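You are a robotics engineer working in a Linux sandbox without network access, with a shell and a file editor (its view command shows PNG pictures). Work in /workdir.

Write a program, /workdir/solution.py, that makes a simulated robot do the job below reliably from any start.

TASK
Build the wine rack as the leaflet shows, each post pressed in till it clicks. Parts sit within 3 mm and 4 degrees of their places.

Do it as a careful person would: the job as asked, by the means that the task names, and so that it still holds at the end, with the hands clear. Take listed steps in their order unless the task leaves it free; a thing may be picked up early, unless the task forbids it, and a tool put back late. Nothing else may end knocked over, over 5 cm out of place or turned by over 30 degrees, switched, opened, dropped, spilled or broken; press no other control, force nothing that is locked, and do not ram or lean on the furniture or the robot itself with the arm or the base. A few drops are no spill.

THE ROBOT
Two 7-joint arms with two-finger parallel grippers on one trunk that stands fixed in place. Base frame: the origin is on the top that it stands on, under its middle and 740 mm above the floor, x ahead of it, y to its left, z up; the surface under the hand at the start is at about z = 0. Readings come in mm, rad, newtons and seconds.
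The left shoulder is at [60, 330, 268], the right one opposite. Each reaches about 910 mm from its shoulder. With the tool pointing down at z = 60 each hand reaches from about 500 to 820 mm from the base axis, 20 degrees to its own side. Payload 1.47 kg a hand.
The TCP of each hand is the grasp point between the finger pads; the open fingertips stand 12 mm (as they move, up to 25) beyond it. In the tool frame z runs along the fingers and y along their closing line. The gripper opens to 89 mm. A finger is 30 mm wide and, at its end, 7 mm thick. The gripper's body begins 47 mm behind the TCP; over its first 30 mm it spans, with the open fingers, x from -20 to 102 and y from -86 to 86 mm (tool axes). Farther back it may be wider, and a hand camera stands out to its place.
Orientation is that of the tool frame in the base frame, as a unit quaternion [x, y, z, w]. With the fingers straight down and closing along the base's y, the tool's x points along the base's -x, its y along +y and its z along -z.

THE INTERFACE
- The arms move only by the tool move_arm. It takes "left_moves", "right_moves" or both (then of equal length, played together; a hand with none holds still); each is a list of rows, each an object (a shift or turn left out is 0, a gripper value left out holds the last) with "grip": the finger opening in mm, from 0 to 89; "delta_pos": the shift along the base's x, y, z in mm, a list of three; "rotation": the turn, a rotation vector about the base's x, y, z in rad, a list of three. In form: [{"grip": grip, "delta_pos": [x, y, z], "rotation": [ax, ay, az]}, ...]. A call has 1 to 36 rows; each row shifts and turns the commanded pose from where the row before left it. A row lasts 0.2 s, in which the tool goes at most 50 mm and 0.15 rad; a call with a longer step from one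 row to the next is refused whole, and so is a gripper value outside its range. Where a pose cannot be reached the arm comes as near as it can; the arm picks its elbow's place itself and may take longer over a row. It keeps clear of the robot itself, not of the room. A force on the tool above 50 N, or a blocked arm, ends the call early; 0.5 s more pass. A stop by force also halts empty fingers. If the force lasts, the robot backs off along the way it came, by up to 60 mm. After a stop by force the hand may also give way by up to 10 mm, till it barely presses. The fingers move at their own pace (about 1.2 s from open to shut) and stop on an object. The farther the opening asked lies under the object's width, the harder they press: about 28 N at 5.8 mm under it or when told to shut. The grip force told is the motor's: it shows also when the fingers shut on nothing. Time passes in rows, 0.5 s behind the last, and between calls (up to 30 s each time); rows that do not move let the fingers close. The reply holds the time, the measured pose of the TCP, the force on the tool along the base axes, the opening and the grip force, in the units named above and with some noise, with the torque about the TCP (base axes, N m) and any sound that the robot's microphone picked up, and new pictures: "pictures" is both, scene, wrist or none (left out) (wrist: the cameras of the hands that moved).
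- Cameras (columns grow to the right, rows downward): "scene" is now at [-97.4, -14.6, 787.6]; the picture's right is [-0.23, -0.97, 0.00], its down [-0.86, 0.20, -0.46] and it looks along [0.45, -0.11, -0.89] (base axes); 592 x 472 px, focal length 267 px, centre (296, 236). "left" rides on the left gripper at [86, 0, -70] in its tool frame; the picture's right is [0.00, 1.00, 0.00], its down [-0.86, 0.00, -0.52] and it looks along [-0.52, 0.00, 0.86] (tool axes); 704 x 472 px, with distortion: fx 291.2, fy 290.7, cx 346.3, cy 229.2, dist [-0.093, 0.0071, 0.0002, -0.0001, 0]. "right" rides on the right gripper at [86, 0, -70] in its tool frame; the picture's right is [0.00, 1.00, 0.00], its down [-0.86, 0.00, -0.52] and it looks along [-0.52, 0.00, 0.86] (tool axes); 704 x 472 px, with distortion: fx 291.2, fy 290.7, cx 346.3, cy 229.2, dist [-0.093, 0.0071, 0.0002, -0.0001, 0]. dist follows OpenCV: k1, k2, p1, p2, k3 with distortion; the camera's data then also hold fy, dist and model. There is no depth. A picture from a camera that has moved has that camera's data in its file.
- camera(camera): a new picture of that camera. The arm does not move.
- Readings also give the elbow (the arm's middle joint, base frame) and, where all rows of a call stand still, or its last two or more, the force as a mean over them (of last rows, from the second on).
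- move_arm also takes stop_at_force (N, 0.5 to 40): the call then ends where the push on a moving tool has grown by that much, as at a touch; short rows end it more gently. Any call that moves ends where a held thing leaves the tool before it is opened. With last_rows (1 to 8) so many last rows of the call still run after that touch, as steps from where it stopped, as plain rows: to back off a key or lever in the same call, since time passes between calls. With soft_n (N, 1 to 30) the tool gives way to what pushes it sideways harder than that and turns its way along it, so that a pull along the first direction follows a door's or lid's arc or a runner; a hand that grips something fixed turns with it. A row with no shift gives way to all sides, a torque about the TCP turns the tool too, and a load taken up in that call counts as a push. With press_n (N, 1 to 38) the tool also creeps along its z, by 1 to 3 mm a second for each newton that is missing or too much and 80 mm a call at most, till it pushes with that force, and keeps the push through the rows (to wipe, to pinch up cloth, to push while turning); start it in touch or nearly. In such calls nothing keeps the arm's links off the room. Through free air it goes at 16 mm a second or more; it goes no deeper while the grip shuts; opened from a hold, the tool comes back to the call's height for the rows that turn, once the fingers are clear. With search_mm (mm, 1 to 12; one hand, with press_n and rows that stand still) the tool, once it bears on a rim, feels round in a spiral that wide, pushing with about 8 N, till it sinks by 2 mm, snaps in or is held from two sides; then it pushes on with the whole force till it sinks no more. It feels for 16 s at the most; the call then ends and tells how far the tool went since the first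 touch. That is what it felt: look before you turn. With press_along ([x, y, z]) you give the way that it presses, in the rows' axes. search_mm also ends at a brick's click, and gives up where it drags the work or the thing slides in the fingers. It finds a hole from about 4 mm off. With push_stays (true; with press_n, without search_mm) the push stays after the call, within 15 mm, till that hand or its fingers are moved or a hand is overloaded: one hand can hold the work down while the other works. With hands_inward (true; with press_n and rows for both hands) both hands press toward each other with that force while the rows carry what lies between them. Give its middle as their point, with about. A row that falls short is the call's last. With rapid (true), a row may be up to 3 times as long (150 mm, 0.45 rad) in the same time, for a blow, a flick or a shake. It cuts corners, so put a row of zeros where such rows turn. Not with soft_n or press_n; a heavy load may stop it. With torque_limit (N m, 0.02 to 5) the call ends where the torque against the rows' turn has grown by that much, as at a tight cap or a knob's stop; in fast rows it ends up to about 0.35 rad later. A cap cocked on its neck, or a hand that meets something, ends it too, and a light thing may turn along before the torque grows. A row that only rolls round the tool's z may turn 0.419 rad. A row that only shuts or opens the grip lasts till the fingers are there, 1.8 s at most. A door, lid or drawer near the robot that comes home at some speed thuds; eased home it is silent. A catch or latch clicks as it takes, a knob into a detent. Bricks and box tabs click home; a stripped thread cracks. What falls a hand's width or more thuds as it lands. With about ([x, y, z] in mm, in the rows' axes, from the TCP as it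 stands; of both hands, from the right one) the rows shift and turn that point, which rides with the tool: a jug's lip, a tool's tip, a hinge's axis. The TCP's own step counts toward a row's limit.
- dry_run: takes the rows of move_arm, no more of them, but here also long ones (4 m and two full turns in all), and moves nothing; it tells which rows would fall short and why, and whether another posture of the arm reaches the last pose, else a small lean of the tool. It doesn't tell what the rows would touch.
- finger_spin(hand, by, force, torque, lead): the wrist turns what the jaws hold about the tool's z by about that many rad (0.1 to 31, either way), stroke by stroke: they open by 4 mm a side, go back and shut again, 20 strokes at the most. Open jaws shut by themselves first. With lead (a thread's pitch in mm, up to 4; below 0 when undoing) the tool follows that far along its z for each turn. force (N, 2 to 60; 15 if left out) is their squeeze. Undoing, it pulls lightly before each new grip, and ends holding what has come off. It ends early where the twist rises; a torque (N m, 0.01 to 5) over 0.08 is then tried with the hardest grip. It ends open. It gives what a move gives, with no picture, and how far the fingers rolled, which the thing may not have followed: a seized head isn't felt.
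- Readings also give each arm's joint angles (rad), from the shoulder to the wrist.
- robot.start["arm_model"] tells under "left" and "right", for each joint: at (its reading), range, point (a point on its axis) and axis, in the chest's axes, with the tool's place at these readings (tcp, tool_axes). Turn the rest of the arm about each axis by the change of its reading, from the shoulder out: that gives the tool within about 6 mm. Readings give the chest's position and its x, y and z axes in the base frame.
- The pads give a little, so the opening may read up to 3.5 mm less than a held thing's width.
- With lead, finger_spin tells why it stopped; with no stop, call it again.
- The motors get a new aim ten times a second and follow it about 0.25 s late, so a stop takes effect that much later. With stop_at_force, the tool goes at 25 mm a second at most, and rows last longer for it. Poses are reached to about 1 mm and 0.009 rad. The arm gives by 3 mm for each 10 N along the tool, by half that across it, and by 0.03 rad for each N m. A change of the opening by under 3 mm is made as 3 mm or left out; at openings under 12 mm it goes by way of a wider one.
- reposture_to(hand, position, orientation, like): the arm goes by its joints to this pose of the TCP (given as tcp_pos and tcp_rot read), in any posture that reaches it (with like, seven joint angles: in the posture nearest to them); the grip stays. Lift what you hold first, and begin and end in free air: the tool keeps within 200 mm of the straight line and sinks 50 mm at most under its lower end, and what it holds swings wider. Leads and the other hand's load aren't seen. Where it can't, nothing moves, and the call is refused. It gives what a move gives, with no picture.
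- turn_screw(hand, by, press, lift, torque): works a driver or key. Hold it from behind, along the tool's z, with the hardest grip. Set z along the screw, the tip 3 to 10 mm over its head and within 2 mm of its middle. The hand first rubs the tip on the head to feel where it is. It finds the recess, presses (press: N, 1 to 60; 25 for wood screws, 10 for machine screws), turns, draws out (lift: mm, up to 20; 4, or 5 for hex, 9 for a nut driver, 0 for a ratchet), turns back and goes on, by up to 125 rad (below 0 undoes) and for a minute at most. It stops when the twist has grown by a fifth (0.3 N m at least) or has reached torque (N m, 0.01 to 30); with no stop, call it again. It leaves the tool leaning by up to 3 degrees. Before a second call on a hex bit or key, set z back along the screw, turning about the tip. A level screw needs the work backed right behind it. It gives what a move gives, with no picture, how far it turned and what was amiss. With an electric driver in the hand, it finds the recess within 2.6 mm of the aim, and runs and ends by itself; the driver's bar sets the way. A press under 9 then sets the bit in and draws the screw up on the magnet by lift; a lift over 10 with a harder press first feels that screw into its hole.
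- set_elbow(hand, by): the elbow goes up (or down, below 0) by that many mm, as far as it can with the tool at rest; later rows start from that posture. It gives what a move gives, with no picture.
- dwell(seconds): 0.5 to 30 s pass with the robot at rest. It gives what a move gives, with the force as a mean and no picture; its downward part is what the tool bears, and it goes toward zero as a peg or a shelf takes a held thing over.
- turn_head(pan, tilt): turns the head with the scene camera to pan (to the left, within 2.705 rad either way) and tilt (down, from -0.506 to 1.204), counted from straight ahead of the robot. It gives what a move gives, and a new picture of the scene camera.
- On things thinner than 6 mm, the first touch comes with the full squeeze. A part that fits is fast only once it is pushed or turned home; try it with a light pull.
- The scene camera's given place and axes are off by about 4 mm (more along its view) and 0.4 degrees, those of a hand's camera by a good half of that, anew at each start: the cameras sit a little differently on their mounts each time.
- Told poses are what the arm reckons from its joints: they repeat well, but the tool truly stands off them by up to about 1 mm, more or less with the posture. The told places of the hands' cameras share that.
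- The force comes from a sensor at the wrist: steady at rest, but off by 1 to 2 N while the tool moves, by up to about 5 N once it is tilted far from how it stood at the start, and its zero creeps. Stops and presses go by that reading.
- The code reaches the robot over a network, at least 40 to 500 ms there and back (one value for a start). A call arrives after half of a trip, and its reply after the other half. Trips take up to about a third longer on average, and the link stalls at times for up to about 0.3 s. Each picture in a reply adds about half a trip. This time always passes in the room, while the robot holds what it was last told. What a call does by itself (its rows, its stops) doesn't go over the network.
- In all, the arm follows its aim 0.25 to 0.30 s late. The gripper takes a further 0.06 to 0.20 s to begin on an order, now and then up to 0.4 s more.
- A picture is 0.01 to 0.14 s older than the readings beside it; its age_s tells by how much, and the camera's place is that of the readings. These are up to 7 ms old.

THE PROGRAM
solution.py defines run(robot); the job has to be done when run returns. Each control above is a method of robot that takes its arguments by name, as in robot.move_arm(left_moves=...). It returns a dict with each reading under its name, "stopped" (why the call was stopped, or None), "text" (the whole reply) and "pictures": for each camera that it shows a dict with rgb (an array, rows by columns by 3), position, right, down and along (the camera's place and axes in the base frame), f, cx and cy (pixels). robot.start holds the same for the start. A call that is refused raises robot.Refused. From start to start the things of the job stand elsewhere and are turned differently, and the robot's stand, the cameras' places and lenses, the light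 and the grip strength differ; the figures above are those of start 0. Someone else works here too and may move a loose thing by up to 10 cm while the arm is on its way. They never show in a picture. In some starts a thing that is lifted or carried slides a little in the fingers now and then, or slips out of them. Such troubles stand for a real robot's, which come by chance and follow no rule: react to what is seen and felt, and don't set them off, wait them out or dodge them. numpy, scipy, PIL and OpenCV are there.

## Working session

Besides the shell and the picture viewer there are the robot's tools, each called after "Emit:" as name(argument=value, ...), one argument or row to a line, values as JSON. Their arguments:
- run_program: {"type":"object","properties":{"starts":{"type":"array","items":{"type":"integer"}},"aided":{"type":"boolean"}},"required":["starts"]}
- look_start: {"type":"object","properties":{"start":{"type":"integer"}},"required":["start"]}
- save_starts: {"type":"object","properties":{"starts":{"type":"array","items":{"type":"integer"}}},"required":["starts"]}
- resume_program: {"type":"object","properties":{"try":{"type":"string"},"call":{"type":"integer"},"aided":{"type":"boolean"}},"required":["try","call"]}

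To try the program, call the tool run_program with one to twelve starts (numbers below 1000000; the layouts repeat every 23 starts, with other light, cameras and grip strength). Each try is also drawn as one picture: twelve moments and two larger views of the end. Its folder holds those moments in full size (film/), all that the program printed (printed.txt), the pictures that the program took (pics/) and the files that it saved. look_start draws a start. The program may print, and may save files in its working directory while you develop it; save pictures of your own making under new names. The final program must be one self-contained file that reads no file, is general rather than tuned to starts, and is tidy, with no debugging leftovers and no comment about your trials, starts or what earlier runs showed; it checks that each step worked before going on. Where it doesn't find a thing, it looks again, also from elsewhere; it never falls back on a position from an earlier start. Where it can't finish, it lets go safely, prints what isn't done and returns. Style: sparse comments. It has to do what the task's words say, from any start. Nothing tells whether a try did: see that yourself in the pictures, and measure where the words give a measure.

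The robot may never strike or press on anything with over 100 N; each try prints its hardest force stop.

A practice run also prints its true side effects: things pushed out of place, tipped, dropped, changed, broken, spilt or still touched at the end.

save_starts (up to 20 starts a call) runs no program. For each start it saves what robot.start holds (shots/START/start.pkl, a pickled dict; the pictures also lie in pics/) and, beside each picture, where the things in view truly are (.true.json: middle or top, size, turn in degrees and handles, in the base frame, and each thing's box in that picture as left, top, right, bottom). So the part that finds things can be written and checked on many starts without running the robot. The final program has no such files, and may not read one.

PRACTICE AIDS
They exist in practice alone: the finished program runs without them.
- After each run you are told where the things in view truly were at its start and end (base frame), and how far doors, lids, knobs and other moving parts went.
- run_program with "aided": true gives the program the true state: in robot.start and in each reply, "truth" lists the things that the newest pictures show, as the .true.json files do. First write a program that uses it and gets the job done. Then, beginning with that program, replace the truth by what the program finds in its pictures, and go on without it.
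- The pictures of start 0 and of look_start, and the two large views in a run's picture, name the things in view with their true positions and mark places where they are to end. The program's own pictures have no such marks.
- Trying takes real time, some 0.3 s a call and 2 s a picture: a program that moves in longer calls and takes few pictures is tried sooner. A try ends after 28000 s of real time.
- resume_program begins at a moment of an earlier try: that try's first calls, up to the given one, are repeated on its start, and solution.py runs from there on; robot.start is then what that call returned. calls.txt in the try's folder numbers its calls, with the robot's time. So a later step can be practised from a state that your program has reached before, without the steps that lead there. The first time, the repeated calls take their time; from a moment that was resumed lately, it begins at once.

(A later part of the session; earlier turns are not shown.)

Emit:
run_program(
  starts=[124,125,126,127,129,131,132,134,135,136,137,138],
)

```text
start 124: the program ran to its end; ended at 1337 s after 715 calls; force stops 0; side effects: none; picture: runs/026_start124/film.png
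truly, at the start (base frame, mm): wine rack base middle [257.0, -35.0, 18.0], turned -134.0 degrees; neck rail middle [267.0, 163.0, 18.0], turned -5.0 degrees; bottle rail middle [305.0, -238.0, 18.0], turned -4.0 degrees; neck rail middle [350.0, 212.0, 18.0], turned 0.0 degrees; bottle rail middle [353.0, -305.0, 18.0], turned 0.0 degrees; neck rail middle [315.0, 262.0, 18.0], turned -3.0 degrees; bottle rail middle [389.0, -361.0, 18.0], turned 0.0 degrees; top bar middle [602.0, 269.0, 16.0], turned 30.0 degrees; top bar middle [371.0, -581.0, 16.0], turned -50.0 degrees; rack post middle [245.0, 335.0, 51.0], turned -90.0 degrees; rack post middle [310.0, 335.0, 51.0], turned -90.0 degrees; rack post middle [245.0, -415.0, 51.0], turned -90.0 degrees; rack post middle [310.0, -415.0, 51.0], turned -90.0 degrees; rack post middle [375.0, 335.0, 51.0], turned -90.0 degrees; rack post middle [440.0, 335.0, 51.0], turned -90.0 degrees; rack post middle [375.0, -415.0, 51.0], turned -90.0 degrees
truly, at the end (base frame, mm): wine rack base middle [256.0, -36.0, 18.0], turned -134.0 degrees; neck rail middle [303.0, -81.0, 40.0], turned -134.0 degrees; bottle rail middle [210.0, 10.0, 40.0], turned 46.0 degrees; neck rail middle [303.0, -81.0, 142.0], turned 46.0 degrees; bottle rail middle [210.0, 9.0, 142.0], turned -134.0 degrees; neck rail middle [304.0, -81.0, 244.0], turned 46.0 degrees; bottle rail middle [210.0, 10.0, 244.0], turned 46.0 degrees; top bar middle [181.0, -115.0, 264.0], turned -134.0 degrees; top bar middle [333.0, 44.0, 264.0], turned -134.0 degrees; rack post middle [379.0, -1.0, 193.0], turned -123.0 degrees; rack post middle [227.0, -160.0, 193.0], turned 127.0 degrees; rack post middle [286.0, 89.0, 193.0], turned -32.0 degrees; rack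 post middle [380.0, -1.0, 91.0], turned -14.0 degrees; rack post middle [286.0, 89.0, 91.0], turned -109.0 degrees; rack post middle [134.0, -70.0, 193.0], turned 162.0 degrees; rack post middle [134.0, -70.0, 91.0], turned 24.0 degrees
The wine rack is built.

start 125: the program ran to its end; ended at 958 s after 599 calls; force stops 0; side effects: none; picture: runs/026_start125/film.png
truly, at the start (base frame, mm): wine rack base middle [389.0, 255.0, 18.0], turned -3.0 degrees; neck rail middle [436.0, 404.0, 18.0], turned -177.0 degrees; bottle rail middle [319.0, -94.0, 18.0], turned -4.0 degrees; neck rail middle [190.0, 85.0, 18.0], turned 91.0 degrees; bottle rail middle [300.0, -142.0, 18.0], turned 0.0 degrees; bottle rail middle [319.0, -197.0, 18.0], turned 1.0 degrees; top bar middle [322.0, 629.0, 18.0], turned -27.0 degrees; top bar middle [292.0, -325.0, 20.0], turned -90.0 degrees; rack post middle [195.0, 485.0, 51.0], turned -90.0 degrees; rack post middle [260.0, 485.0, 51.0], turned -90.0 degrees; rack post middle [195.0, -265.0, 51.0], turned -90.0 degrees; rack post middle [260.0, -265.0, 51.0], turned -90.0 degrees; rack post middle [325.0, 485.0, 51.0], turned -90.0 degrees; rack post middle [390.0, 485.0, 51.0], turned -90.0 degrees; rack post middle [325.0, -265.0, 51.0], turned -90.0 degrees; rack post middle [390.0, -265.0, 51.0], turned -90.0 degrees
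truly, at the end (base frame, mm): wine rack base middle [389.0, 254.0, 18.0], turned -3.0 degrees; neck rail middle [386.0, 190.0, 142.0], turned 177.0 degrees; bottle rail middle [393.0, 319.0, 142.0], turned -3.0 degrees; neck rail middle [386.0, 189.0, 40.0], turned -3.0 degrees; bottle rail middle [393.0, 319.0, 40.0], turned 177.0 degrees; neck rail middle [387.0, 189.0, 244.0], turned 177.0 degrees; bottle rail middle [394.0, 319.0, 244.0], turned 177.0 degrees; top bar middle [280.0, 260.0, 264.0], turned -3.0 degrees; top bar middle [499.0, 249.0, 264.0], turned -3.0 degrees; rack post middle [503.0, 313.0, 193.0], turned -149.0 degrees; rack post middle [283.0, 325.0, 193.0], turned -122.0 degrees; rack post middle [496.0, 184.0, 193.0], turned -75.0 degrees; rack post middle [283.0, 325.0, 91.0], turned -27.0 degrees; rack post middle [496.0, 183.0, 91.0], turned -147.0 degrees; rack post middle [503.0, 313.0, 91.0], turned -134.0 degrees; rack post middle [276.0, 195.0, 91.0], turned -42.0 degrees
The wine rack is built.

start 126: the program ran to its end; ended at 901 s after 575 calls; force stops 0; side effects: none; picture: runs/026_start126/film.png
truly, at the start (base frame, mm): wine rack base middle [405.0, 136.0, 18.0], turned 92.0 degrees; neck rail middle [292.0, 316.0, 18.0], turned -176.0 degrees; bottle rail middle [248.0, 13.0, 18.0], turned -91.0 degrees; neck rail middle [288.0, 397.0, 18.0], turned -9.0 degrees; bottle rail middle [134.0, -99.0, 18.0], turned 110.0 degrees; neck rail middle [315.0, 466.0, 18.0], turned -2.0 degrees; bottle rail middle [502.0, -281.0, 18.0], turned -85.0 degrees; top bar middle [354.0, 693.0, 16.0], turned 91.0 degrees; top bar middle [306.0, -364.0, 16.0], turned 100.0 degrees; rack post middle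 [245.0, 535.0, 51.0], turned -90.0 degrees; rack post middle [310.0, 535.0, 51.0], turned -90.0 degrees; rack post middle [245.0, -215.0, 51.0], turned -90.0 degrees; rack post middle [310.0, -215.0, 51.0], turned -90.0 degrees; rack post middle [375.0, 535.0, 51.0], turned -90.0 degrees; rack post middle [440.0, 535.0, 51.0], turned -90.0 degrees; rack post middle [375.0, -215.0, 51.0], turned -90.0 degrees
truly, at the end (base frame, mm): wine rack base middle [402.0, 135.0, 18.0], turned 92.0 degrees; neck rail middle [467.0, 138.0, 40.0], turned 92.0 degrees; bottle rail middle [337.0, 133.0, 142.0], turned -88.0 degrees; neck rail middle [468.0, 138.0, 142.0], turned -88.0 degrees; bottle rail middle [337.0, 133.0, 40.0], turned 92.0 degrees; neck rail middle [468.0, 138.0, 244.0], turned -88.0 degrees; bottle rail middle [338.0, 132.0, 244.0], turned -88.0 degrees; top bar middle [398.0, 246.0, 264.0], turned 93.0 degrees; top bar middle [406.0, 25.0, 264.0], turned 93.0 degrees; rack post middle [341.0, 23.0, 91.0], turned 109.0 degrees; rack post middle [463.0, 248.0, 91.0], turned -115.0 degrees; rack post middle [333.0, 243.0, 193.0], turned -46.0 degrees; rack post middle [463.0, 248.0, 193.0], turned -32.0 degrees; rack post middle [333.0, 243.0, 91.0], turned -136.0 degrees; rack post middle [472.0, 28.0, 193.0], turned -166.0 degrees; rack post middle [342.0, 23.0, 193.0], turned -93.0 degrees
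The wine rack is built.

start 127: the program ran to its end; ended at 1099 s after 627 calls; force stops 0; side effects: none; picture: runs/026_start127/film.png
truly, at the start (base frame, mm): wine rack base middle [462.0, 7.0, 18.0], turned 2.0 degrees; neck rail middle [442.0, 142.0, 18.0], turned 175.0 degrees; bottle rail middle [365.0, -201.0, 18.0], turned -19.0 degrees; neck rail middle [486.0, 205.0, 18.0], turned -173.0 degrees; bottle rail middle [386.0, -329.0, 18.0], turned -8.0 degrees; neck rail middle [390.0, 275.0, 18.0], turned -178.0 degrees; bottle rail middle [176.0, -125.0, 18.0], turned 105.0 degrees; top bar middle [141.0, 54.0, 16.0], turned -68.0 degrees; top bar middle [144.0, -484.0, 16.0], turned 165.0 degrees; rack post middle [245.0, 335.0, 51.0], turned -90.0 degrees; rack post middle [310.0, 335.0, 51.0], turned -90.0 degrees; rack post middle [245.0, -415.0, 51.0], turned -90.0 degrees; rack post middle [310.0, -415.0, 51.0], turned -90.0 degrees; rack post middle [375.0, 335.0, 51.0], turned -90.0 degrees; rack post middle [440.0, 335.0, 51.0], turned -90.0 degrees; rack post middle [375.0, -415.0, 51.0], turned -90.0 degrees
truly, at the end (base frame, mm): wine rack base middle [462.0, 7.0, 18.0], turned 2.0 degrees; neck rail middle [464.0, -58.0, 40.0], turned -178.0 degrees; bottle rail middle [459.0, 72.0, 40.0], turned 2.0 degrees; neck rail middle [464.0, -58.0, 142.0], turned -178.0 degrees; bottle rail middle [459.0, 72.0, 142.0], turned 2.0 degrees; neck rail middle [427.0, -159.0, 18.0], turned -164.0 degrees; bottle rail middle [356.0, 176.0, 18.0], turned 180.0 degrees; top bar middle [141.0, 54.0, 16.0], turned -68.0 degrees; top bar middle [144.0, -484.0, 16.0], turned 165.0 degrees; rack post middle [349.0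, 68.0, 193.0], turned -68.0 degrees; rack post middle [574.0, -54.0, 91.0], turned -116.0 degrees; rack post middle [569.0, 75.0, 193.0], turned 106.0 degrees; rack post middle [574.0, -55.0, 193.0], turned -33.0 degrees; rack post middle [354.0, -61.0, 91.0], turned -180.0 degrees; rack post middle [349.0, 68.0, 91.0], turned -128.0 degrees; rack post middle [354.0, -62.0, 193.0], turned -45.0 degrees
Not done, as the neck rail lay too near the rack. Still to be put in: 1 x neck rail, 1 x bottle rail, 2 x top bar

start 129: the program ran to its end; ended at 1405 s after 755 calls; force stops 0; side effects: none; picture: runs/026_start129/film.png
truly, at the start (base frame, mm): wine rack base middle [339.0, 108.0, 18.0], turned -87.0 degrees; neck rail middle [138.0, 80.0, 18.0], turned -95.0 degrees; bottle rail middle [335.0, -65.0, 18.0], turned 1.0 degrees; neck rail middle [269.0, 344.0, 18.0], turned 23.0 degrees; bottle rail middle [520.0, -190.0, 18.0], turned 89.0 degrees; neck rail middle [341.0, 640.0, 18.0], turned 4.0 degrees; bottle rail middle [88.0, -168.0, 18.0], turned -153.0 degrees; top bar middle [343.0, 545.0, 20.0], turned -90.0 degrees; top bar middle [360.0, -435.0, 16.0], turned 48.0 degrees; rack post middle [245.0, 485.0, 51.0], turned -90.0 degrees; rack post middle [310.0, 485.0, 51.0], turned -90.0 degrees; rack post middle [245.0, -265.0, 51.0], turned -90.0 degrees; rack post middle [310.0, -265.0, 51.0], turned -90.0 degrees; rack post middle [375.0, 485.0, 51.0], turned -90.0 degrees; rack post middle [440.0, 485.0, 51.0], turned -90.0 degrees; rack post middle [375.0, -265.0, 51.0], turned -90.0 degrees
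truly, at the end (base frame, mm): wine rack base middle [339.0, 104.0, 18.0], turned -87.0 degrees; neck rail middle [404.0, 108.0, 40.0], turned -87.0 degrees; bottle rail middle [274.0, 100.0, 40.0], turned 93.0 degrees; neck rail middle [404.0, 108.0, 142.0], turned 93.0 degrees; bottle rail middle [274.0, 100.0, 142.0], turned 93.0 degrees; neck rail middle [404.0, 108.0, 244.0], turned -86.0 degrees; bottle rail middle [274.0, 100.0, 244.0], turned 93.0 degrees; top bar middle [332.0, 214.0, 264.0], turned 93.0 degrees; top bar middle [346.0, -6.0, 264.0], turned -87.0 degrees; rack post middle [268.0, 210.0, 193.0], turned -152.0 degrees; rack post middle [411.0, -2.0, 193.0], turned -150.0 degrees; rack post middle [268.0, 210.0, 91.0], turned -16.0 degrees; rack post middle [398.0, 218.0, 193.0], turned -150.0 degrees; rack post middle [281.0, -10.0, 193.0], turned -171.0 degrees; rack post middle [281.0, -10.0, 91.0], turned -64.0 degrees; rack post middle [411.0, -2.0, 91.0], turned -76.0 degrees
The wine rack is built.

start 131: the program ran to its end; ended at 1030 s after 645 calls; force stops 0; side effects: none; picture: runs/026_start131/film.png
truly, at the start (base frame, mm): wine rack base middle [347.0, 60.0, 18.0], turned 110.0 degrees; neck rail middle [348.0, 256.0, 18.0], turned 1.0 degrees; bottle rail middle [350.0, -135.0, 18.0], turned 0.0 degrees; neck rail middle [398.0, 311.0, 18.0], turned -3.0 degrees; bottle rail middle [167.0, -190.0, 18.0], turned 0.0 degrees; neck rail middle [347.0, 368.0, 18.0], turned -6.0 degrees; bottle rail middle [327.0, -255.0, 18.0], turned -1.0 degrees; top bar middle [326.0, 588.0, 16.0], turned 82.0 degrees; top bar middle [314.0, -462.0, 16.0], turned -78.0 degrees; rack post middle [245.0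, 435.0, 51.0], turned -90.0 degrees; rack post middle [310.0, 435.0, 51.0], turned -90.0 degrees; rack post middle [245.0, -315.0, 51.0], turned -90.0 degrees; rack post middle [310.0, -315.0, 51.0], turned -90.0 degrees; rack post middle [375.0, 435.0, 51.0], turned -90.0 degrees; rack post middle [440.0, 435.0, 51.0], turned -90.0 degrees; rack post middle [375.0, -315.0, 51.0], turned -90.0 degrees
truly, at the end (base frame, mm): wine rack base middle [344.0, 55.0, 18.0], turned 111.0 degrees; neck rail middle [404.0, 78.0, 40.0], turned -69.0 degrees; bottle rail middle [283.0, 31.0, 40.0], turned -69.0 degrees; neck rail middle [405.0, 79.0, 142.0], turned -69.0 degrees; bottle rail middle [283.0, 31.0, 142.0], turned -69.0 degrees; neck rail middle [405.0, 79.0, 244.0], turned -69.0 degrees; bottle rail middle [283.0, 32.0, 244.0], turned 111.0 degrees; top bar middle [384.0, -47.0, 264.0], turned -69.0 degrees; top bar middle [303.0, 158.0, 264.0], turned -69.0 degrees; rack post middle [243.0, 134.0, 193.0], turned -137.0 degrees; rack post middle [243.0, 134.0, 91.0], turned -157.0 degrees; rack post middle [365.0, 181.0, 193.0], turned -27.0 degrees; rack post middle [365.0, 181.0, 91.0], turned -40.0 degrees; rack post middle [444.0, -24.0, 193.0], turned 165.0 degrees; rack post middle [323.0, -71.0, 193.0], turned 138.0 degrees; rack post middle [323.0, -72.0, 91.0], turned -36.0 degrees
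The wine rack is built.

start 132: the program ran to its end; ended at 824 s after 516 calls; force stops 0; side effects: none; picture: runs/026_start132/film.png
truly, at the start (base frame, mm): wine rack base middle [290.0, 167.0, 18.0], turned -76.0 degrees; neck rail middle [356.0, 354.0, 18.0], turned 2.0 degrees; bottle rail middle [572.0, 206.0, 18.0], turned 142.0 degrees; neck rail middle [299.0, 459.0, 18.0], turned 1.0 degrees; bottle rail middle [382.0, -89.0, 18.0], turned 11.0 degrees; neck rail middle [324.0, 660.0, 18.0], turned 6.0 degrees; bottle rail middle [390.0, -361.0, 18.0], turned -23.0 degrees; top bar middle [358.0, 416.0, 16.0], turned 92.0 degrees; top bar middle [92.0, -107.0, 16.0], turned 174.0 degrees; rack post middle [245.0, 535.0, 51.0], turned -90.0 degrees; rack post middle [310.0, 535.0, 51.0], turned -90.0 degrees; rack post middle [245.0, -215.0, 51.0], turned -90.0 degrees; rack post middle [310.0, -215.0, 51.0], turned -90.0 degrees; rack post middle [375.0, 535.0, 51.0], turned -90.0 degrees; rack post middle [440.0, 535.0, 51.0], turned -90.0 degrees; rack post middle [375.0, -215.0, 51.0], turned -90.0 degrees
truly, at the end (base frame, mm): wine rack base middle [286.0, 168.0, 18.0], turned -78.0 degrees; neck rail middle [349.0, 182.0, 40.0], turned -78.0 degrees; bottle rail middle [222.0, 153.0, 142.0], turned 102.0 degrees; neck rail middle [349.0, 182.0, 142.0], turned -78.0 degrees; bottle rail middle [222.0, 154.0, 40.0], turned 102.0 degrees; neck rail middle [349.0, 182.0, 244.0], turned -78.0 degrees; bottle rail middle [222.0, 153.0, 244.0], turned 102.0 degrees; top bar middle [262.0, 276.0, 264.0], turned -77.0 degrees; top bar middle [309.0, 61.0, 264.0], turned -77.0 degrees; rack post middle [326.0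, 289.0, 91.0], turned -140.0 degrees; rack post middle [246.0, 46.0, 91.0], turned 168.0 degrees; rack post middle [199.0, 261.0, 193.0], turned -130.0 degrees; rack post middle [326.0, 289.0, 193.0], turned -22.0 degrees; rack post middle [373.0, 75.0, 91.0], turned -74.0 degrees; rack post middle [199.0, 261.0, 91.0], turned -141.0 degrees; rack post middle [246.0, 46.0, 193.0], turned -74.0 degrees
The wine rack is built.

start 134: the program ran to its end; ended at 1072 s after 625 calls; force stops 0; side effects: none; picture: runs/026_start134/film.png
truly, at the start (base frame, mm): wine rack base middle [309.0, 63.0, 18.0], turned 174.0 degrees; neck rail middle [511.0, 229.0, 18.0], turned -1.0 degrees; bottle rail middle [301.0, -96.0, 18.0], turned 12.0 degrees; neck rail middle [194.0, 231.0, 18.0], turned -2.0 degrees; bottle rail middle [199.0, -195.0, 18.0], turned 0.0 degrees; neck rail middle [400.0, 338.0, 18.0], turned 21.0 degrees; bottle rail middle [295.0, -242.0, 18.0], turned 0.0 degrees; top bar middle [293.0, 495.0, 20.0], turned -90.0 degrees; top bar middle [280.0, -458.0, 18.0], turned 147.0 degrees; rack post middle [195.0, 435.0, 51.0], turned -90.0 degrees; rack post middle [260.0, 435.0, 51.0], turned -90.0 degrees; rack post middle [195.0, -315.0, 51.0], turned -90.0 degrees; rack post middle [260.0, -315.0, 51.0], turned -90.0 degrees; rack post middle [325.0, 435.0, 51.0], turned -90.0 degrees; rack post middle [390.0, 435.0, 51.0], turned -90.0 degrees; rack post middle [325.0, -315.0, 51.0], turned -90.0 degrees
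truly, at the end (base frame, mm): wine rack base middle [307.0, 64.0, 18.0], turned 173.0 degrees; neck rail middle [315.0, 128.0, 40.0], turned -7.0 degrees; bottle rail middle [300.0, -1.0, 142.0], turned -7.0 degrees; neck rail middle [315.0, 129.0, 142.0], turned -7.0 degrees; bottle rail middle [300.0, -1.0, 40.0], turned -7.0 degrees; neck rail middle [315.0, 129.0, 244.0], turned -7.0 degrees; bottle rail middle [301.0, -1.0, 244.0], turned -7.0 degrees; top bar middle [417.0, 50.0, 264.0], turned 174.0 degrees; top bar middle [198.0, 76.0, 264.0], turned -6.0 degrees; rack post middle [191.0, 12.0, 193.0], turned 179.0 degrees; rack post middle [206.0, 142.0, 193.0], turned -130.0 degrees; rack post middle [425.0, 115.0, 91.0], turned -117.0 degrees; rack post middle [409.0, -14.0, 91.0], turned -154.0 degrees; rack post middle [206.0, 142.0, 91.0], turned -172.0 degrees; rack post middle [424.0, 116.0, 193.0], turned -68.0 degrees; rack post middle [191.0, 12.0, 91.0], turned -45.0 degrees
The wine rack is built.

start 135: the program ran to its end; ended at 918 s after 562 calls; force stops 1, the hardest at 62 N; side effects: none; picture: runs/026_start135/film.png
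truly, at the start (base frame, mm): wine rack base middle [293.0, -19.0, 18.0], turned -38.0 degrees; neck rail middle [532.0, 110.0, 18.0], turned 92.0 degrees; bottle rail middle [360.0, -222.0, 18.0], turned 0.0 degrees; neck rail middle [232.0, 224.0, 18.0], turned -1.0 degrees; bottle rail middle [334.0, -275.0, 18.0], turned 6.0 degrees; neck rail middle [374.0, 279.0, 18.0], turned 0.0 degrees; bottle rail middle [292.0, -340.0, 18.0], turned 5.0 degrees; top bar middle [343.0, 395.0, 20.0], turned -90.0 degrees; top bar middle [278.0, -577.0, 16.0], turned 76.0 degrees; rack post middle [245.0, 335.0, 51.0], turned -90.0 degrees; rack post middle [310.0, 335.0, 51.0], turned -90.0 degrees; rack post middle [245.0, -415.0, 51.0], turned -90.0 degrees; rack post middle [310.0, -415.0, 51.0], turned -90.0 degrees; rack post middle [375.0, 335.0, 51.0], turned -90.0 degrees; rack post middle [440.0, 335.0, 51.0], turned -90.0 degrees; rack post middle [375.0, -415.0, 51.0], turned -90.0 degrees
truly, at the end (base frame, mm): wine rack base middle [289.0, -20.0, 18.0], turned -40.0 degrees; neck rail middle [330.0, 30.0, 142.0], turned -40.0 degrees; bottle rail middle [247.0, -70.0, 40.0], turned -40.0 degrees; neck rail middle [330.0, 30.0, 40.0], turned -40.0 degrees; bottle rail middle [247.0, -70.0, 142.0], turned -40.0 degrees; neck rail middle [330.0, 31.0, 244.0], turned -40.0 degrees; bottle rail middle [247.0, -70.0, 244.0], turned 140.0 degrees; top bar middle [204.0, 50.0, 264.0], turned 140.0 degrees; top bar middle [373.0, -90.0, 264.0], turned 141.0 degrees; rack post middle [162.0, 1.0, 91.0], turned -153.0 degrees; rack post middle [246.0, 100.0, 91.0], turned -135.0 degrees; rack post middle [162.0, 0.0, 193.0], turned 5.0 degrees; rack post middle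 [246.0, 100.0, 193.0], turned 86.0 degrees; rack post middle [415.0, -41.0, 91.0], turned -120.0 degrees; rack post middle [331.0, -140.0, 91.0], turned -134.0 degrees; rack post middle [332.0, -140.0, 193.0], turned -63.0 degrees
The wine rack is built.

start 136: the program ran to its end; ended at 928 s after 554 calls; force stops 0; side effects: none; picture: runs/026_start136/film.png
truly, at the start (base frame, mm): wine rack base middle [390.0, -133.0, 18.0], turned 66.0 degrees; neck rail middle [350.0, 55.0, 18.0], turned 0.0 degrees; bottle rail middle [515.0, -453.0, 18.0], turned 94.0 degrees; neck rail middle [126.0, 64.0, 18.0], turned 80.0 degrees; bottle rail middle [285.0, -415.0, 18.0], turned -15.0 degrees; neck rail middle [358.0, 171.0, 18.0], turned 1.0 degrees; bottle rail middle [327.0, -660.0, 18.0], turned 9.0 degrees; top bar middle [368.0, 110.0, 16.0], turned 77.0 degrees; top bar middle [343.0, -575.0, 20.0], turned -90.0 degrees; rack post middle [245.0, 235.0, 51.0], turned -90.0 degrees; rack post middle [310.0, 235.0, 51.0], turned -90.0 degrees; rack post middle [245.0, -515.0, 51.0], turned -90.0 degrees; rack post middle [375.0, 235.0, 51.0], turned -90.0 degrees; rack post middle [440.0, 235.0, 51.0], turned -90.0 degrees; rack post middle [440.0, -515.0, 51.0], turned -90.0 degrees
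truly, at the end (base frame, mm): wine rack base middle [390.0, -133.0, 18.0], turned 66.0 degrees; neck rail middle [450.0, -159.0, 40.0], turned -114.0 degrees; bottle rail middle [331.0, -107.0, 40.0], turned -114.0 degrees; neck rail middle [450.0, -159.0, 142.0], turned 66.0 degrees; bottle rail middle [330.0, -107.0, 142.0], turned -114.0 degrees; neck rail middle [450.0, -159.0, 244.0], turned -114.0 degrees; bottle rail middle [330.0, -106.0, 244.0], turned -114.0 degrees; top bar middle [345.0, -233.0, 264.0], turned -114.0 degrees; top bar middle [343.0, -575.0, 20.0], turned -90.0 degrees; rack post middle [405.0, -259.0, 91.0], turned -130.0 degrees; rack post middle [375.0, -6.0, 91.0], turned -77.0 degrees; rack post middle [375.0, -6.0, 193.0], turned 17.0 degrees; rack post middle [495.0, -59.0, 193.0], turned -33.0 degrees; rack post middle [286.0, -207.0, 91.0], turned -135.0 degrees; rack post middle [494.0, -58.0, 91.0], turned -122.0 degrees; rack post middle [286.0, -207.0, 193.0], turned -24.0 degrees
Not done, as no top bar can be reached. Still to be put in: 1 x top bar

start 137: the program ran to its end; ended at 717 s after 529 calls; force stops 0; side effects: none; picture: runs/026_start137/film.png
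truly, at the start (base frame, mm): wine rack base middle [246.0, 50.0, 18.0], turned -139.0 degrees; neck rail middle [178.0, 351.0, 18.0], turned -94.0 degrees; bottle rail middle [444.0, 52.0, 18.0], turned 86.0 degrees; neck rail middle [467.0, 256.0, 18.0], turned 0.0 degrees; bottle rail middle [351.0, -150.0, 18.0], turned -1.0 degrees; neck rail middle [560.0, 491.0, 18.0], turned -113.0 degrees; bottle rail middle [317.0, -214.0, 18.0], turned -1.0 degrees; top bar middle [227.0, 633.0, 16.0], turned 112.0 degrees; top bar middle [493.0, -319.0, 16.0], turned -9.0 degrees; rack post middle [245.0, 485.0, 51.0], turned -90.0 degrees; rack post middle [310.0, 485.0, 51.0], turned -90.0 degrees; rack post middle [245.0, -265.0, 51.0], turned -90.0 degrees; rack post middle [310.0, -265.0, 51.0], turned -90.0 degrees; rack post middle [375.0, 485.0, 51.0], turned -90.0 degrees; rack post middle [440.0, 485.0, 51.0], turned -90.0 degrees; rack post middle [375.0, -265.0, 51.0], turned -90.0 degrees
truly, at the end (base frame, mm): wine rack base middle [246.0, 50.0, 18.0], turned -139.0 degrees; neck rail middle [289.0, 0.0, 142.0], turned -139.0 degrees; bottle rail middle [203.0, 99.0, 40.0], turned 41.0 degrees; neck rail middle [289.0, 1.0, 40.0], turned 41.0 degrees; bottle rail middle [203.0, 99.0, 142.0], turned 41.0 degrees; neck rail middle [289.0, 1.0, 244.0], turned -139.0 degrees; bottle rail middle [203.0, 98.0, 244.0], turned 41.0 degrees; top bar middle [328.0, 122.0, 264.0], turned 41.0 degrees; top bar middle [163.0, -23.0, 264.0], turned 41.0 degrees; rack post middle [286.0, 172.0, 91.0], turned -171.0 degrees; rack post middle [206.0, -72.0, 193.0], turned 161.0 degrees; rack post middle [372.0, 73.0, 91.0], turned 7.0 degrees; rack post middle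 [121.0, 26.0, 91.0], turned -104.0 degrees; rack post middle [121.0, 26.0, 193.0], turned 122.0 degrees; rack post middle [372.0, 73.0, 193.0], turned -149.0 degrees; rack post middle [206.0, -72.0, 91.0], turned -132.0 degrees
The wine rack is built.

start 138: the program ran to its end; ended at 1100 s after 609 calls; force stops 0; side effects: none; picture: runs/026_start138/film.png
truly, at the start (base frame, mm): wine rack base middle [338.0, -184.0, 18.0], turned 58.0 degrees; neck rail middle [314.0, 33.0, 18.0], turned -2.0 degrees; bottle rail middle [301.0, -393.0, 18.0], turned -1.0 degrees; neck rail middle [92.0, 71.0, 18.0], turned -97.0 degrees; bottle rail middle [182.0, -448.0, 18.0], turned 4.0 degrees; neck rail middle [495.0, 118.0, 18.0], turned -3.0 degrees; bottle rail middle [328.0, -506.0, 18.0], turned 3.0 degrees; top bar middle [279.0, 330.0, 11.0], turned -41.0 degrees; top bar middle [294.0, -710.0, 16.0], turned 132.0 degrees; rack post middle [195.0, 185.0, 51.0], turned -90.0 degrees; rack post middle [260.0, 185.0, 51.0], turned -90.0 degrees; rack post middle [195.0, -565.0, 51.0], turned -90.0 degrees; rack post middle [260.0, -565.0, 51.0], turned -90.0 degrees; rack post middle [325.0, 185.0, 51.0], turned -90.0 degrees; rack post middle [390.0, 185.0, 51.0], turned -90.0 degrees; rack post middle [325.0, -565.0, 51.0], turned -90.0 degrees
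truly, at the end (base frame, mm): wine rack base middle [338.0, -184.0, 18.0], turned 58.0 degrees; neck rail middle [393.0, -218.0, 40.0], turned -122.0 degrees; bottle rail middle [283.0, -149.0, 40.0], turned 58.0 degrees; neck rail middle [393.0, -218.0, 142.0], turned -122.0 degrees; bottle rail middle [283.0, -149.0, 142.0], turned 58.0 degrees; neck rail middle [393.0, -218.0, 244.0], turned -122.0 degrees; bottle rail middle [283.0, -150.0, 244.0], turned 58.0 degrees; top bar middle [397.0, -92.0, 264.0], turned -122.0 degrees; top bar middle [279.0, -277.0, 264.0], turned -122.0 degrees; rack post middle [452.0, -125.0, 193.0], turned -121.0 degrees; rack post middle [342.0, -56.0, 193.0], turned -112.0 degrees; rack post middle [334.0, -311.0, 193.0], turned -34.0 degrees; rack post middle [342.0, -56.0, 91.0], turned -62.0 degrees; rack post middle [224.0, -242.0, 193.0], turned -116.0 degrees; rack post middle [334.0, -311.0, 91.0], turned -163.0 degrees; rack post middle [224.0, -242.0, 91.0], turned -31.0 degrees
The wine rack is built.
```

```bash
cd /workdir; for s in 124 125 126 127 129 131 132 134 135 136 137 138; do echo "== $s"; grep -E "^(DROP |SETBACK|  drag|   REFUSED)" runs/026_start$s/trace.txt | sed -E 's/ +/ /g; s/\.[0-9]+//g' | cut -c1-130 | uniq | head -14; done
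```

```text
== 124
SETBACK the bottle rail slipped out of the right hand
DROP 8 bottle rail [ 0 103 164 0. -0 0]
SETBACK the bottle rail slipped out of the left hand
 drag left [ 0 102 -1 -0 -0. 0] [ -1 105 44 -76 14 0. ] [-24 86 -0]
SETBACK the bottle rail lay too near the rack
DROP 13 neck rail [ 0 -105 265 -179 0 -0]
SETBACK the neck rail slipped out of the right hand
 drag right [ 2 -111 -0 -3 -0. -179] [ 1 -109 46 104 -28 -0] [ 64 -62 0]
SETBACK the neck rail lay too near the rack
 drag left [ 2 -111 -0 -3 -0. -0. ] [ -0 -107 45 104 -14 -0. ] [ 64 -62 -0. ]
SETBACK the neck rail lay too near the rack
 drag left [ 2 -111 0 -3 -0 0. ] [ -0 -108 45 104 -14 -0. ] [ 64 -62 0. ]
SETBACK the neck rail lay too near the rack
 drag right [ 2 -111 -0 176 0. 0. ] [ 4 -112 45 -75 45 0. ] [ 64 -62 -0. ]
== 125
SETBACK the neck rail slipped out of the left hand
SETBACK a neck rail is not where it was
DROP 13 neck rail [ 0 -112 265 0 0 0]
SETBACK the neck rail slipped out of the left hand
 REFUSED [-652 395 448 -77 -54 94] [-2 0 -1 1 1 -0 0] [-1 -0 -0 2 0 0 0] it found no way there; nothing moved
 REFUSED [-331 393 825 110 -5 13] [-2 1 -2 1 1 -1 -1] [-2 0 -1 1 1 -0 -0] it found no way there; nothing moved
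 REFUSED [-202 400 673 131 -6 33] [-2 1 -2 1 1 -1 -1] [-2 0 -1 1 1 -1 -1] it found no way there; nothing moved
SETBACK the bottle rail slipped out of the left hand
SETBACK the bottle rail can't be made out in the hand
SETBACK the bottle rail slipped out of the right hand
== 126
DROP 2 bottle rail [ 0 105 62 179 0 0]
SETBACK the bottle rail slipped out of the right hand
 drag left [ 1 106 0 -2 -0. 0. ] [ 9 101 45 177 14 -0. ] [-89 -3 -0. ]
SETBACK the bottle rail lay too near the rack
 REFUSED [ 340 134 322 -87 0 -180. ] [ 0 -0 -0 2 -0 1 -0] [-0 0 1 2 -0 0 0] it found no way there; nothing moved
DROP 15 top bar [-152 -1 287 -88 0 -0. ]
SETBACK the top bar slipped out of the left hand
 drag left [-158 2 -5 91 -0 0] [-151 2 38 177 28 0] [ 3 -89 -0]
SETBACK the top bar lay too near the rack
SETBACK the top bar slipped out of the right hand
== 127
DROP 8 bottle rail [ 0 101 163 179 0 0 ]
SETBACK the bottle rail slipped out of the left hand
 drag left [ -0 102 -0 0 0 0] [ 0 106 44 -91 14 -0] [-2 89 -0]
SETBACK the bottle rail lay too near the rack
DROP 13 neck rail [ 1 -103 266 -0 0 0]
SETBACK the neck rail slipped out of the right hand
 drag left [ -1 -107 -0 0 -0. 0] [ -1 -104 44 88 -14 0. ] [-42 -79 0]
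SETBACK the neck rail lay too near the rack
 drag left [ -2 -108 0 0 0 0] [ -1 -104 45 88 -14 0] [-42 -79 0]
SETBACK the neck rail lay too near the rack
 drag left [ -2 -107 0 0 0 0] [ -1 -104 45 88 -14 0] [-42 -79 0]
SETBACK the neck rail lay too near the rack
 drag left [ -2 -107 0 0 0 0] [ -1 -104 45 88 -14 0] [-42 -79 0]
SETBACK the neck rail lay too near the rack
== 129
SETBACK a bottle rail is not where it was
DROP 7 neck rail [ -0 -106 164 -0 -0 0]
SETBACK the neck rail slipped out of the left hand
SETBACK the bottle rail slipped out of the left hand
SETBACK the fingers met something at the bottle rail
DROP 15 top bar [-154 -1 286 90 0 -0]
SETBACK the top bar slipped out of the left hand
== 131
DROP 1 neck rail [ -0 -102 62 -179 0. -0 ]
SETBACK the neck rail slipped out of the right hand
 drag left [ -0 -102 1 0 -0. -0. ] [ 4 -114 46 130 14 0. ] [84 29 0. ]
SETBACK the neck rail lay too near the rack
DROP 13 neck rail [ 0 -113 265 0 0 -0 ]
SETBACK the neck rail slipped out of the left hand
 drag left [ 1 -115 -0 -0 -0 0] [ -0 -111 44 98 -14 -0] [84 32 0]
SETBACK the neck rail lay too near the rack
 drag left [ 0 -114 -0 -0 -0 0] [ -0 -111 45 98 -14 -0] [83 32 0]
SETBACK the neck rail lay too near the rack
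 drag left [ 0 -113 -0 -0 -0 0. ] [ -0 -110 45 98 -14 -0] [83 32 0]
SETBACK the neck rail lay too near the rack
 drag left [ 0 -131 -7 -0 -0 94] [ -0 -120 31 98 -14 -0] [83 32 -0]
SETBACK the neck rail lay too near the rack
== 132
SETBACK there is no room for the fingers at the neck rail
DROP 9 post [-109 -105 214 60. -0 -0]
SETBACK the post slipped out of the left hand
DROP 15 top bar [-153 0 285 90 0 0]
SETBACK the top bar slipped out of the left hand
== 134
SETBACK a neck rail is not where it was
DROP 7 neck rail [ -0. -111. 164 0 -0 -0]
SETBACK the neck rail slipped out of the right hand
 drag left [ 1 -114 1 2 0 -1] [ 3 -127 46 97 14 0. ] [11 89 0]
SETBACK the neck rail lay too near the rack
 drag left [ 1 -114 -0 2 -0. 0. ] [ 2 -127 44 97 14 -0. ] [11 89 0. ]
SETBACK the neck rail lay too near the rack
 drag left [ 0 -114 -0 2 0. 0. ] [ 2 -127 44 97 14 -0. ] [11 89 0]
SETBACK the neck rail lay too near the rack
 drag left [ 0 -114 -0 2 -0. 0. ] [ 1 -127 44 97 14 -0. ] [11 89 0. ]
SETBACK the neck rail lay too near the rack
 drag left [ -0 -114 -0 -177 0. -0] [ 0 -117 44 97 14 -0. ] [11 89 0]
SETBACK the neck rail lay too near the rack
DROP 13 neck rail [ 1 -106 266 -179 -0 0]
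== 135
SETBACK a neck rail is not where it was
DROP 9 post [-109 -108 215 29 0 0]
SETBACK the post slipped out of the right hand
DROP 14 bottle rail [ -0 106 265 -179 -0 0]
SETBACK the bottle rail slipped out of the right hand
 drag left [ 2 105 -1 178 0. -0] [-81 103 43 -82 -14 0. ] [-54 -71 -0]
SETBACK the bottle rail lay too near the rack
 drag right [ 2 105 -1 -0 -0 0. ] [-123 105 44 157 45 -0] [-54 -71 -0]
SETBACK the right arm was held up
 drag right [ 2 105 -1 -0 -0 0. ] [-123 105 44 157 45 -0] [-54 -71 -0]
SETBACK the bottle rail lay too near the rack
== 136
DROP 8 bottle rail [ 1 102 164 -179 -0 -0]
SETBACK the bottle rail slipped out of the right hand
DROP 14 bottle rail [ -0 114 266 -179 -0 0]
SETBACK the bottle rail slipped out of the right hand
 drag left [ 1 114 -0 -178 -0 179] [ 0 105 44 -96 -14 -0] [-82 36 -0]
SETBACK the bottle rail lay too near the rack
 drag left [ 1 114 -1 1 0. 0] [ 0 100 44 -96 -14 -0] [-82 36 -0]
SETBACK the bottle rail lay too near the rack
 drag left [ 1 113 -1 1 0 0] [ 5 114 44 53 45 0] [-82 36 -0]
SETBACK the bottle rail lay too near the rack
SETBACK no top bar can be reached
== 137
DROP 1 neck rail [ -0 -114 63 179 -0 0]
SETBACK the neck rail slipped out of the left hand
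SETBACK a neck rail is not where it was
 REFUSED [400 173 209 -26 25 169] [ 1 0 -0 1 0 1 -0] [ 1 0 -2 2 0 0 -1] it found no way there; nothing moved
DROP 15 top bar [-155 -0 285 90 0 -0]
SETBACK the top bar slipped out of the left hand
== 138
SETBACK the bottle rail slipped out of the right hand
 REFUSED [359 -78 270 62 0 177] [ 0 -0 0 2 0 1 -0] [-0 0 1 2 -0 0 0] it found no way there; nothing moved
DROP 7 neck rail [ -0 -109 164 -179 0. -0]
SETBACK the neck rail slipped out of the right hand
DROP 13 neck rail [ -0 -113 265 179 0 0]
SETBACK the neck rail slipped out of the right hand
SETBACK a top bar is not where it was
```

```bash
cd /workdir; grep -n -A14 "^  drag" runs/026_start127/trace.txt | head -34 | cut -c1-250; echo; grep -n -B7 -A3 -iE "force (of|on)|stopped.*(50|6[0-9]) N|backed" runs/026_start135/trace.txt | cut -c1-260 | head -30
```

```text
327:  drag left [ -0.18 102.57  -0.23   0.06   0.01   0.01] [  0.1  106.09  44.98 -91.76  14.33  -0.01] [-2.77 89.96 -0.01]
328-   #228 t=373/518 left rep dq 0.02  -> [456.7, 112.0, 172.7] F[0.0, -0.8, 0.7] w88.4 
329-   #229 t=375/520 left 1 rows [0 0 0] 0.0  -> [457.2, 112.2, 173.2] F[0.2, -0.6, 0.3] w0.0 
330-   #230 t=377/521 left 4 rows [  0.1   0.1 -94.8]   -> [456.8, 111.8, 78.1] F[-0.4, -0.7, 0.4] w0.0 
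331-   #231 t=379/522 left 7 rows [  0.    0.1 -21. ]  {'stop_at_force': 3} -> [456.9, 111.6, 63.4] F[-0.6, -0.2, 1.8] w0.0 ["stopped in row 7 (left hand): the force on the tool changed by as much as was asked; the commanded pose now lies on the row'
332-   #232 t=383/526 left 18 rows [-2.8 90.  -0. ]  {'press_n': 5, 'press_along': [0, 0, -1]} -> [453.6, 202.0, 44.8] F[-0.1, -0.7, 0.5] w0.0 
333-   #233 t=385/527 left 4 rows [  0.   0. 110.]   -> [453.3, 202.5, 155.1] F[-0.3, -0.4, 0.2] w0.0 
334-SETBACK the bottle rail lay too near the rack
335-   #234 t=386/529 left 4 rows [-0.2  0.2 80.2]   -> [453.0, 202.5, 235.5] F[0.2, -0.7, 0.4] w0.0 
336-   #235 t=388/530 left 1 rows [0 0 0] 89.0  -> [453.1, 202.4, 235.3] F[0.0, -0.5, 0.4] w88.4 
337-   #236 t=392/531 left rep dq 0.01  -> [436.9, 144.5, 257.3] F[0.0, -0.4, 0.5] w88.4 
338-   #237 t=395/533 left rep dq 0.06  -> [413.4, 90.1, 278.1] F[0.1, -0.3, 0.3] w88.4 
339-   #239 t=397/536 left rep dq 0.03  -> [441.1, 70.1, 391.2] F[0.4, 0.4, -0.2] w88.4 
340-   #241 t=401/538 left rep dq 0.05  -> [500.7, 89.9, 280.1] F[0.0, -0.1, 0.2] w88.4 
341-   #243 t=404/541 left rep dq 0.01  -> [475.5, 152.6, 279.4] F[0.2, 0.2, 0.3] w88.4 
--
683:  drag left [  -1.93 -107.82   -0.3     0.89   -0.      0.01] [  -1.58 -104.3    44.92   88.17  -14.34    0.  ] [-42.49 -79.34   0.02]
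684-   #484 t=786/1029 left rep dq 0.04  -> [461.7, -97.6, 173.4] F[0.1, -0.6, 0.8] w88.4 
685-   #485 t=788/1030 left 1 rows [0 0 0] 0.0  -> [461.7, -97.5, 173.4] F[0.2, -0.6, 0.8] w0.0 
686-   #486 t=790/1031 left 4 rows [  0.1  -0.  -95.1]   -> [462.4, -97.7, 78.5] F[0.6, -0.9, 1.1] w0.0 
687-   #487 t=792/1033 left 8 rows [ -0.1  -0.  -21.1]  {'stop_at_force': 3} -> [462.4, -97.8, 68.8] F[0.0, -1.0, 2.5] w0.0 ["stopped in row 6 (left hand): the force on the tool changed by as much as was asked; the commanded pose now lies on the row'
688-   #488 t=796/1037 left 18 rows [-42.5 -79.3   0. ]  {'press_n': 5, 'press_along': [0, 0, -1]} -> [418.4, -176.7, 46.8] F[0.2, -0.8, 0.8] w0.0 
689-   #489 t=798/1038 left 4 rows [  0.   0. 110.]   -> [419.0, -176.8, 156.3] F[0.1, -0.8, 0.9] w0.0 
690-SETBACK the neck rail lay too near the rack
691-   #490 t=800/1039 left 4 rows [ 0.2 -0.1 79.7]   -> [419.1, -176.8, 236.7] F[0.2, -0.9, 0.8] w0.0 
692-   #491 t=802/1040 left rep dq 0.04  -> [588.6, 255.1, 379.0] F[0.2, -0.4, 0.7] w0.0 
693-   #492 t=804/1041 left rep dq 0.08  -> [355.7, 649.6, 350.1] F[0.1, 0.2, 0.6] w0.0 
694-   #493 t=806/1042 right 1 rows [0 0 0] 89.0  -> [356.8, -648.7, 351.4] F[-0.1, 0.2, -0.1] w88.7 
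695-   #494 t=809/1044 right rep dq 0.14  -> [422.8, -83.8, 391.5] F[-1.2, 0.3, -0.2] w88.7 
696-   #496 t=812/1047 right rep dq 0.00  -> [456.5, -109.8, 335.6] F[-0.1, 0.2, -0.2] w88.7 
697-   #497 t=815/1049 right rep dq 0.01  -> [480.1, -145.0, 278.4] F[-0.1, 0.1, 0.2] w88.7 
--
703:  drag left [  -2.25 -108.02    0.37    0.86    0.01    0.04] [  -1.87 -104.52   45.59   88.04  -14.36    0.01] [-42.31 -79.44   0.04]
704-   #503 t=833/1077 right rep dq 0.02  -> [357.9, -647.9, 352.1] F[0.1, 0.1, 0.1] w88.7 

72-   #53 t=113/255 right 2 rows [  0.3  -0.1 -49.8]   -> [332.6, 32.9, 111.8] F[0.1, -0.1, -1.4] w22.0 
73-    in hand [ 0.   -0.01 -0.01 -0.02  0.04 -0.  ] 0.87 [ 0.03 -0.01 -0.03 -0.01  0.09 -0.01] 0.88 68.0
74-    rack [ 0.68 -0.13  0.05] 0.07 0.86 83.5
75-   #55 t=114/257 right 2 rows [  0.6  -0.2 -37. ]   -> [333.4, 32.2, 75.2] F[0.0, 0.1, -1.0] w22.0 
76-    in hand [ 0.05 -0.06  0.   -0.01  0.05 -0.  ] 0.86 [ 0.09 -0.06  0.   -0.01  0.15 -0.02] 0.86 68.0
77-    rack [0.1  0.38 0.1 ] 0.01 0.85 65.5
78-   #57 t=116/259 right 1 rows [ 0.1  0.4 -6. ]   -> [333.5, 32.2, 69.6] F[0.0, 0.0, -1.5] w22.0 
79:   #58 t=118/262 right 11 rows [ -0.    0.1 -31.1]  {'stop_at_force': 12} -> [333.7, 32.9, 52.9] F[-0.1, -0.3, -0.2] w22.0 ["stopped in row 9 (right hand): the force on the tool changed by as much as was asked; the commanded pose now lies on the row's line,
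80-    down [-0.19  0.22 -0.96  0.13  0.16  0.04] [-0.1 -0.3 -0.2] [] 
81-   #59 t=120/264 right 1 rows [0 0 0] 44.0  -> [333.7, 32.9, 52.8] F[0.0, 0.1, 0.4] w44.3 
82-   #60 t=121/264 right 3 rows [ 0.   0.  89.9]   -> [333.4, 31.8, 143.8] F[0.0, -0.1, -0.1] w44.3 
--
104-   #74 t=140/283 right 2 rows [ -0.1  -0.  -50. ]   -> [253.7, -69.1, 112.7] F[0.1, -0.1, -1.2] w22.0 
105-    in hand [ 0.02  0.   -0.03 -0.01  0.02 -0.01] 0.94 [ 0.04 -0.   -0.06 -0.01  0.08 -0.04] 0.94 78.0
106-    rack [-0.81 -0.11  0.65] 0.04 0.84 237.0
107-   #76 t=141/286 right 2 rows [ -0.8  -0.1 -36.4]   -> [252.6, -69.5, 75.5] F[-0.2, -0.1, -0.8] w22.0 
108-    in hand [ 0.01  0.   -0.08  0.    0.03  0.  ] 0.83 [ 0.13  0.03 -0.17  0.03  0.37  0.03] 0.85 80.0
109-    rack [-0.13 -0.05  0.11] 0.03 0.87 141.0
110-   #78 t=142/288 right 1 rows [-0.  -0.  -5.8]   -> [252.5, -69.1, 70.6] F[0.0, -0.3, -1.0] w22.0 
111:   #79 t=145/291 right 11 rows [  0.1  -0.  -31.1]  {'stop_at_force': 12} -> [253.0, -69.1, 53.3] F[-1.0, -0.8, 1.6] w22.0 ["stopped in row 9 (right hand): the force on the tool changed by as much as was asked; the commanded pose now lies on the row's line
112-    down [ 0.04 -0.18 -0.06  0.01  0.01 -0.09] [-1.  -0.8  1.6] [] 
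113-   #80 t=146/293 right 1 rows [0 0 0] 44.0  -> [253.1, -69.1, 53.2] F[-0.1, -0.1, 0.0] w43.6 
114-   #81 t=148/293 right 3 rows [ 0.2  0.1 89.9]   -> [253.4, -68.8, 143.4] F[0.4, -0.2, -0.6] w43.6 
--
144-    rack [ 0.1   0.08 -0.06] 0.01 0.89 321.0
145-    bearer 1 [-0.04 -0.01  0.01] 0.88 260.5
146-   #99 t=174/317 left 2 rows [  0.1   0.1 -37.2]   -> [419.7, -35.8, 134.7] F[0.0, -0.5, 0.4] w22.0 
147-    in hand [-0.39  0.87 -0.09 -0.    0.04  0.09] 0.78 [-1.04  0.86  0.13 -0.    0.87  0.23] 0.79 91.0
148-    rack [ 0.06  0.22 -0.2 ] 0.05 0.87 240.0
149-    bearer 1 [ 0.01 -0.02  0.01] 0.85 199.0
```

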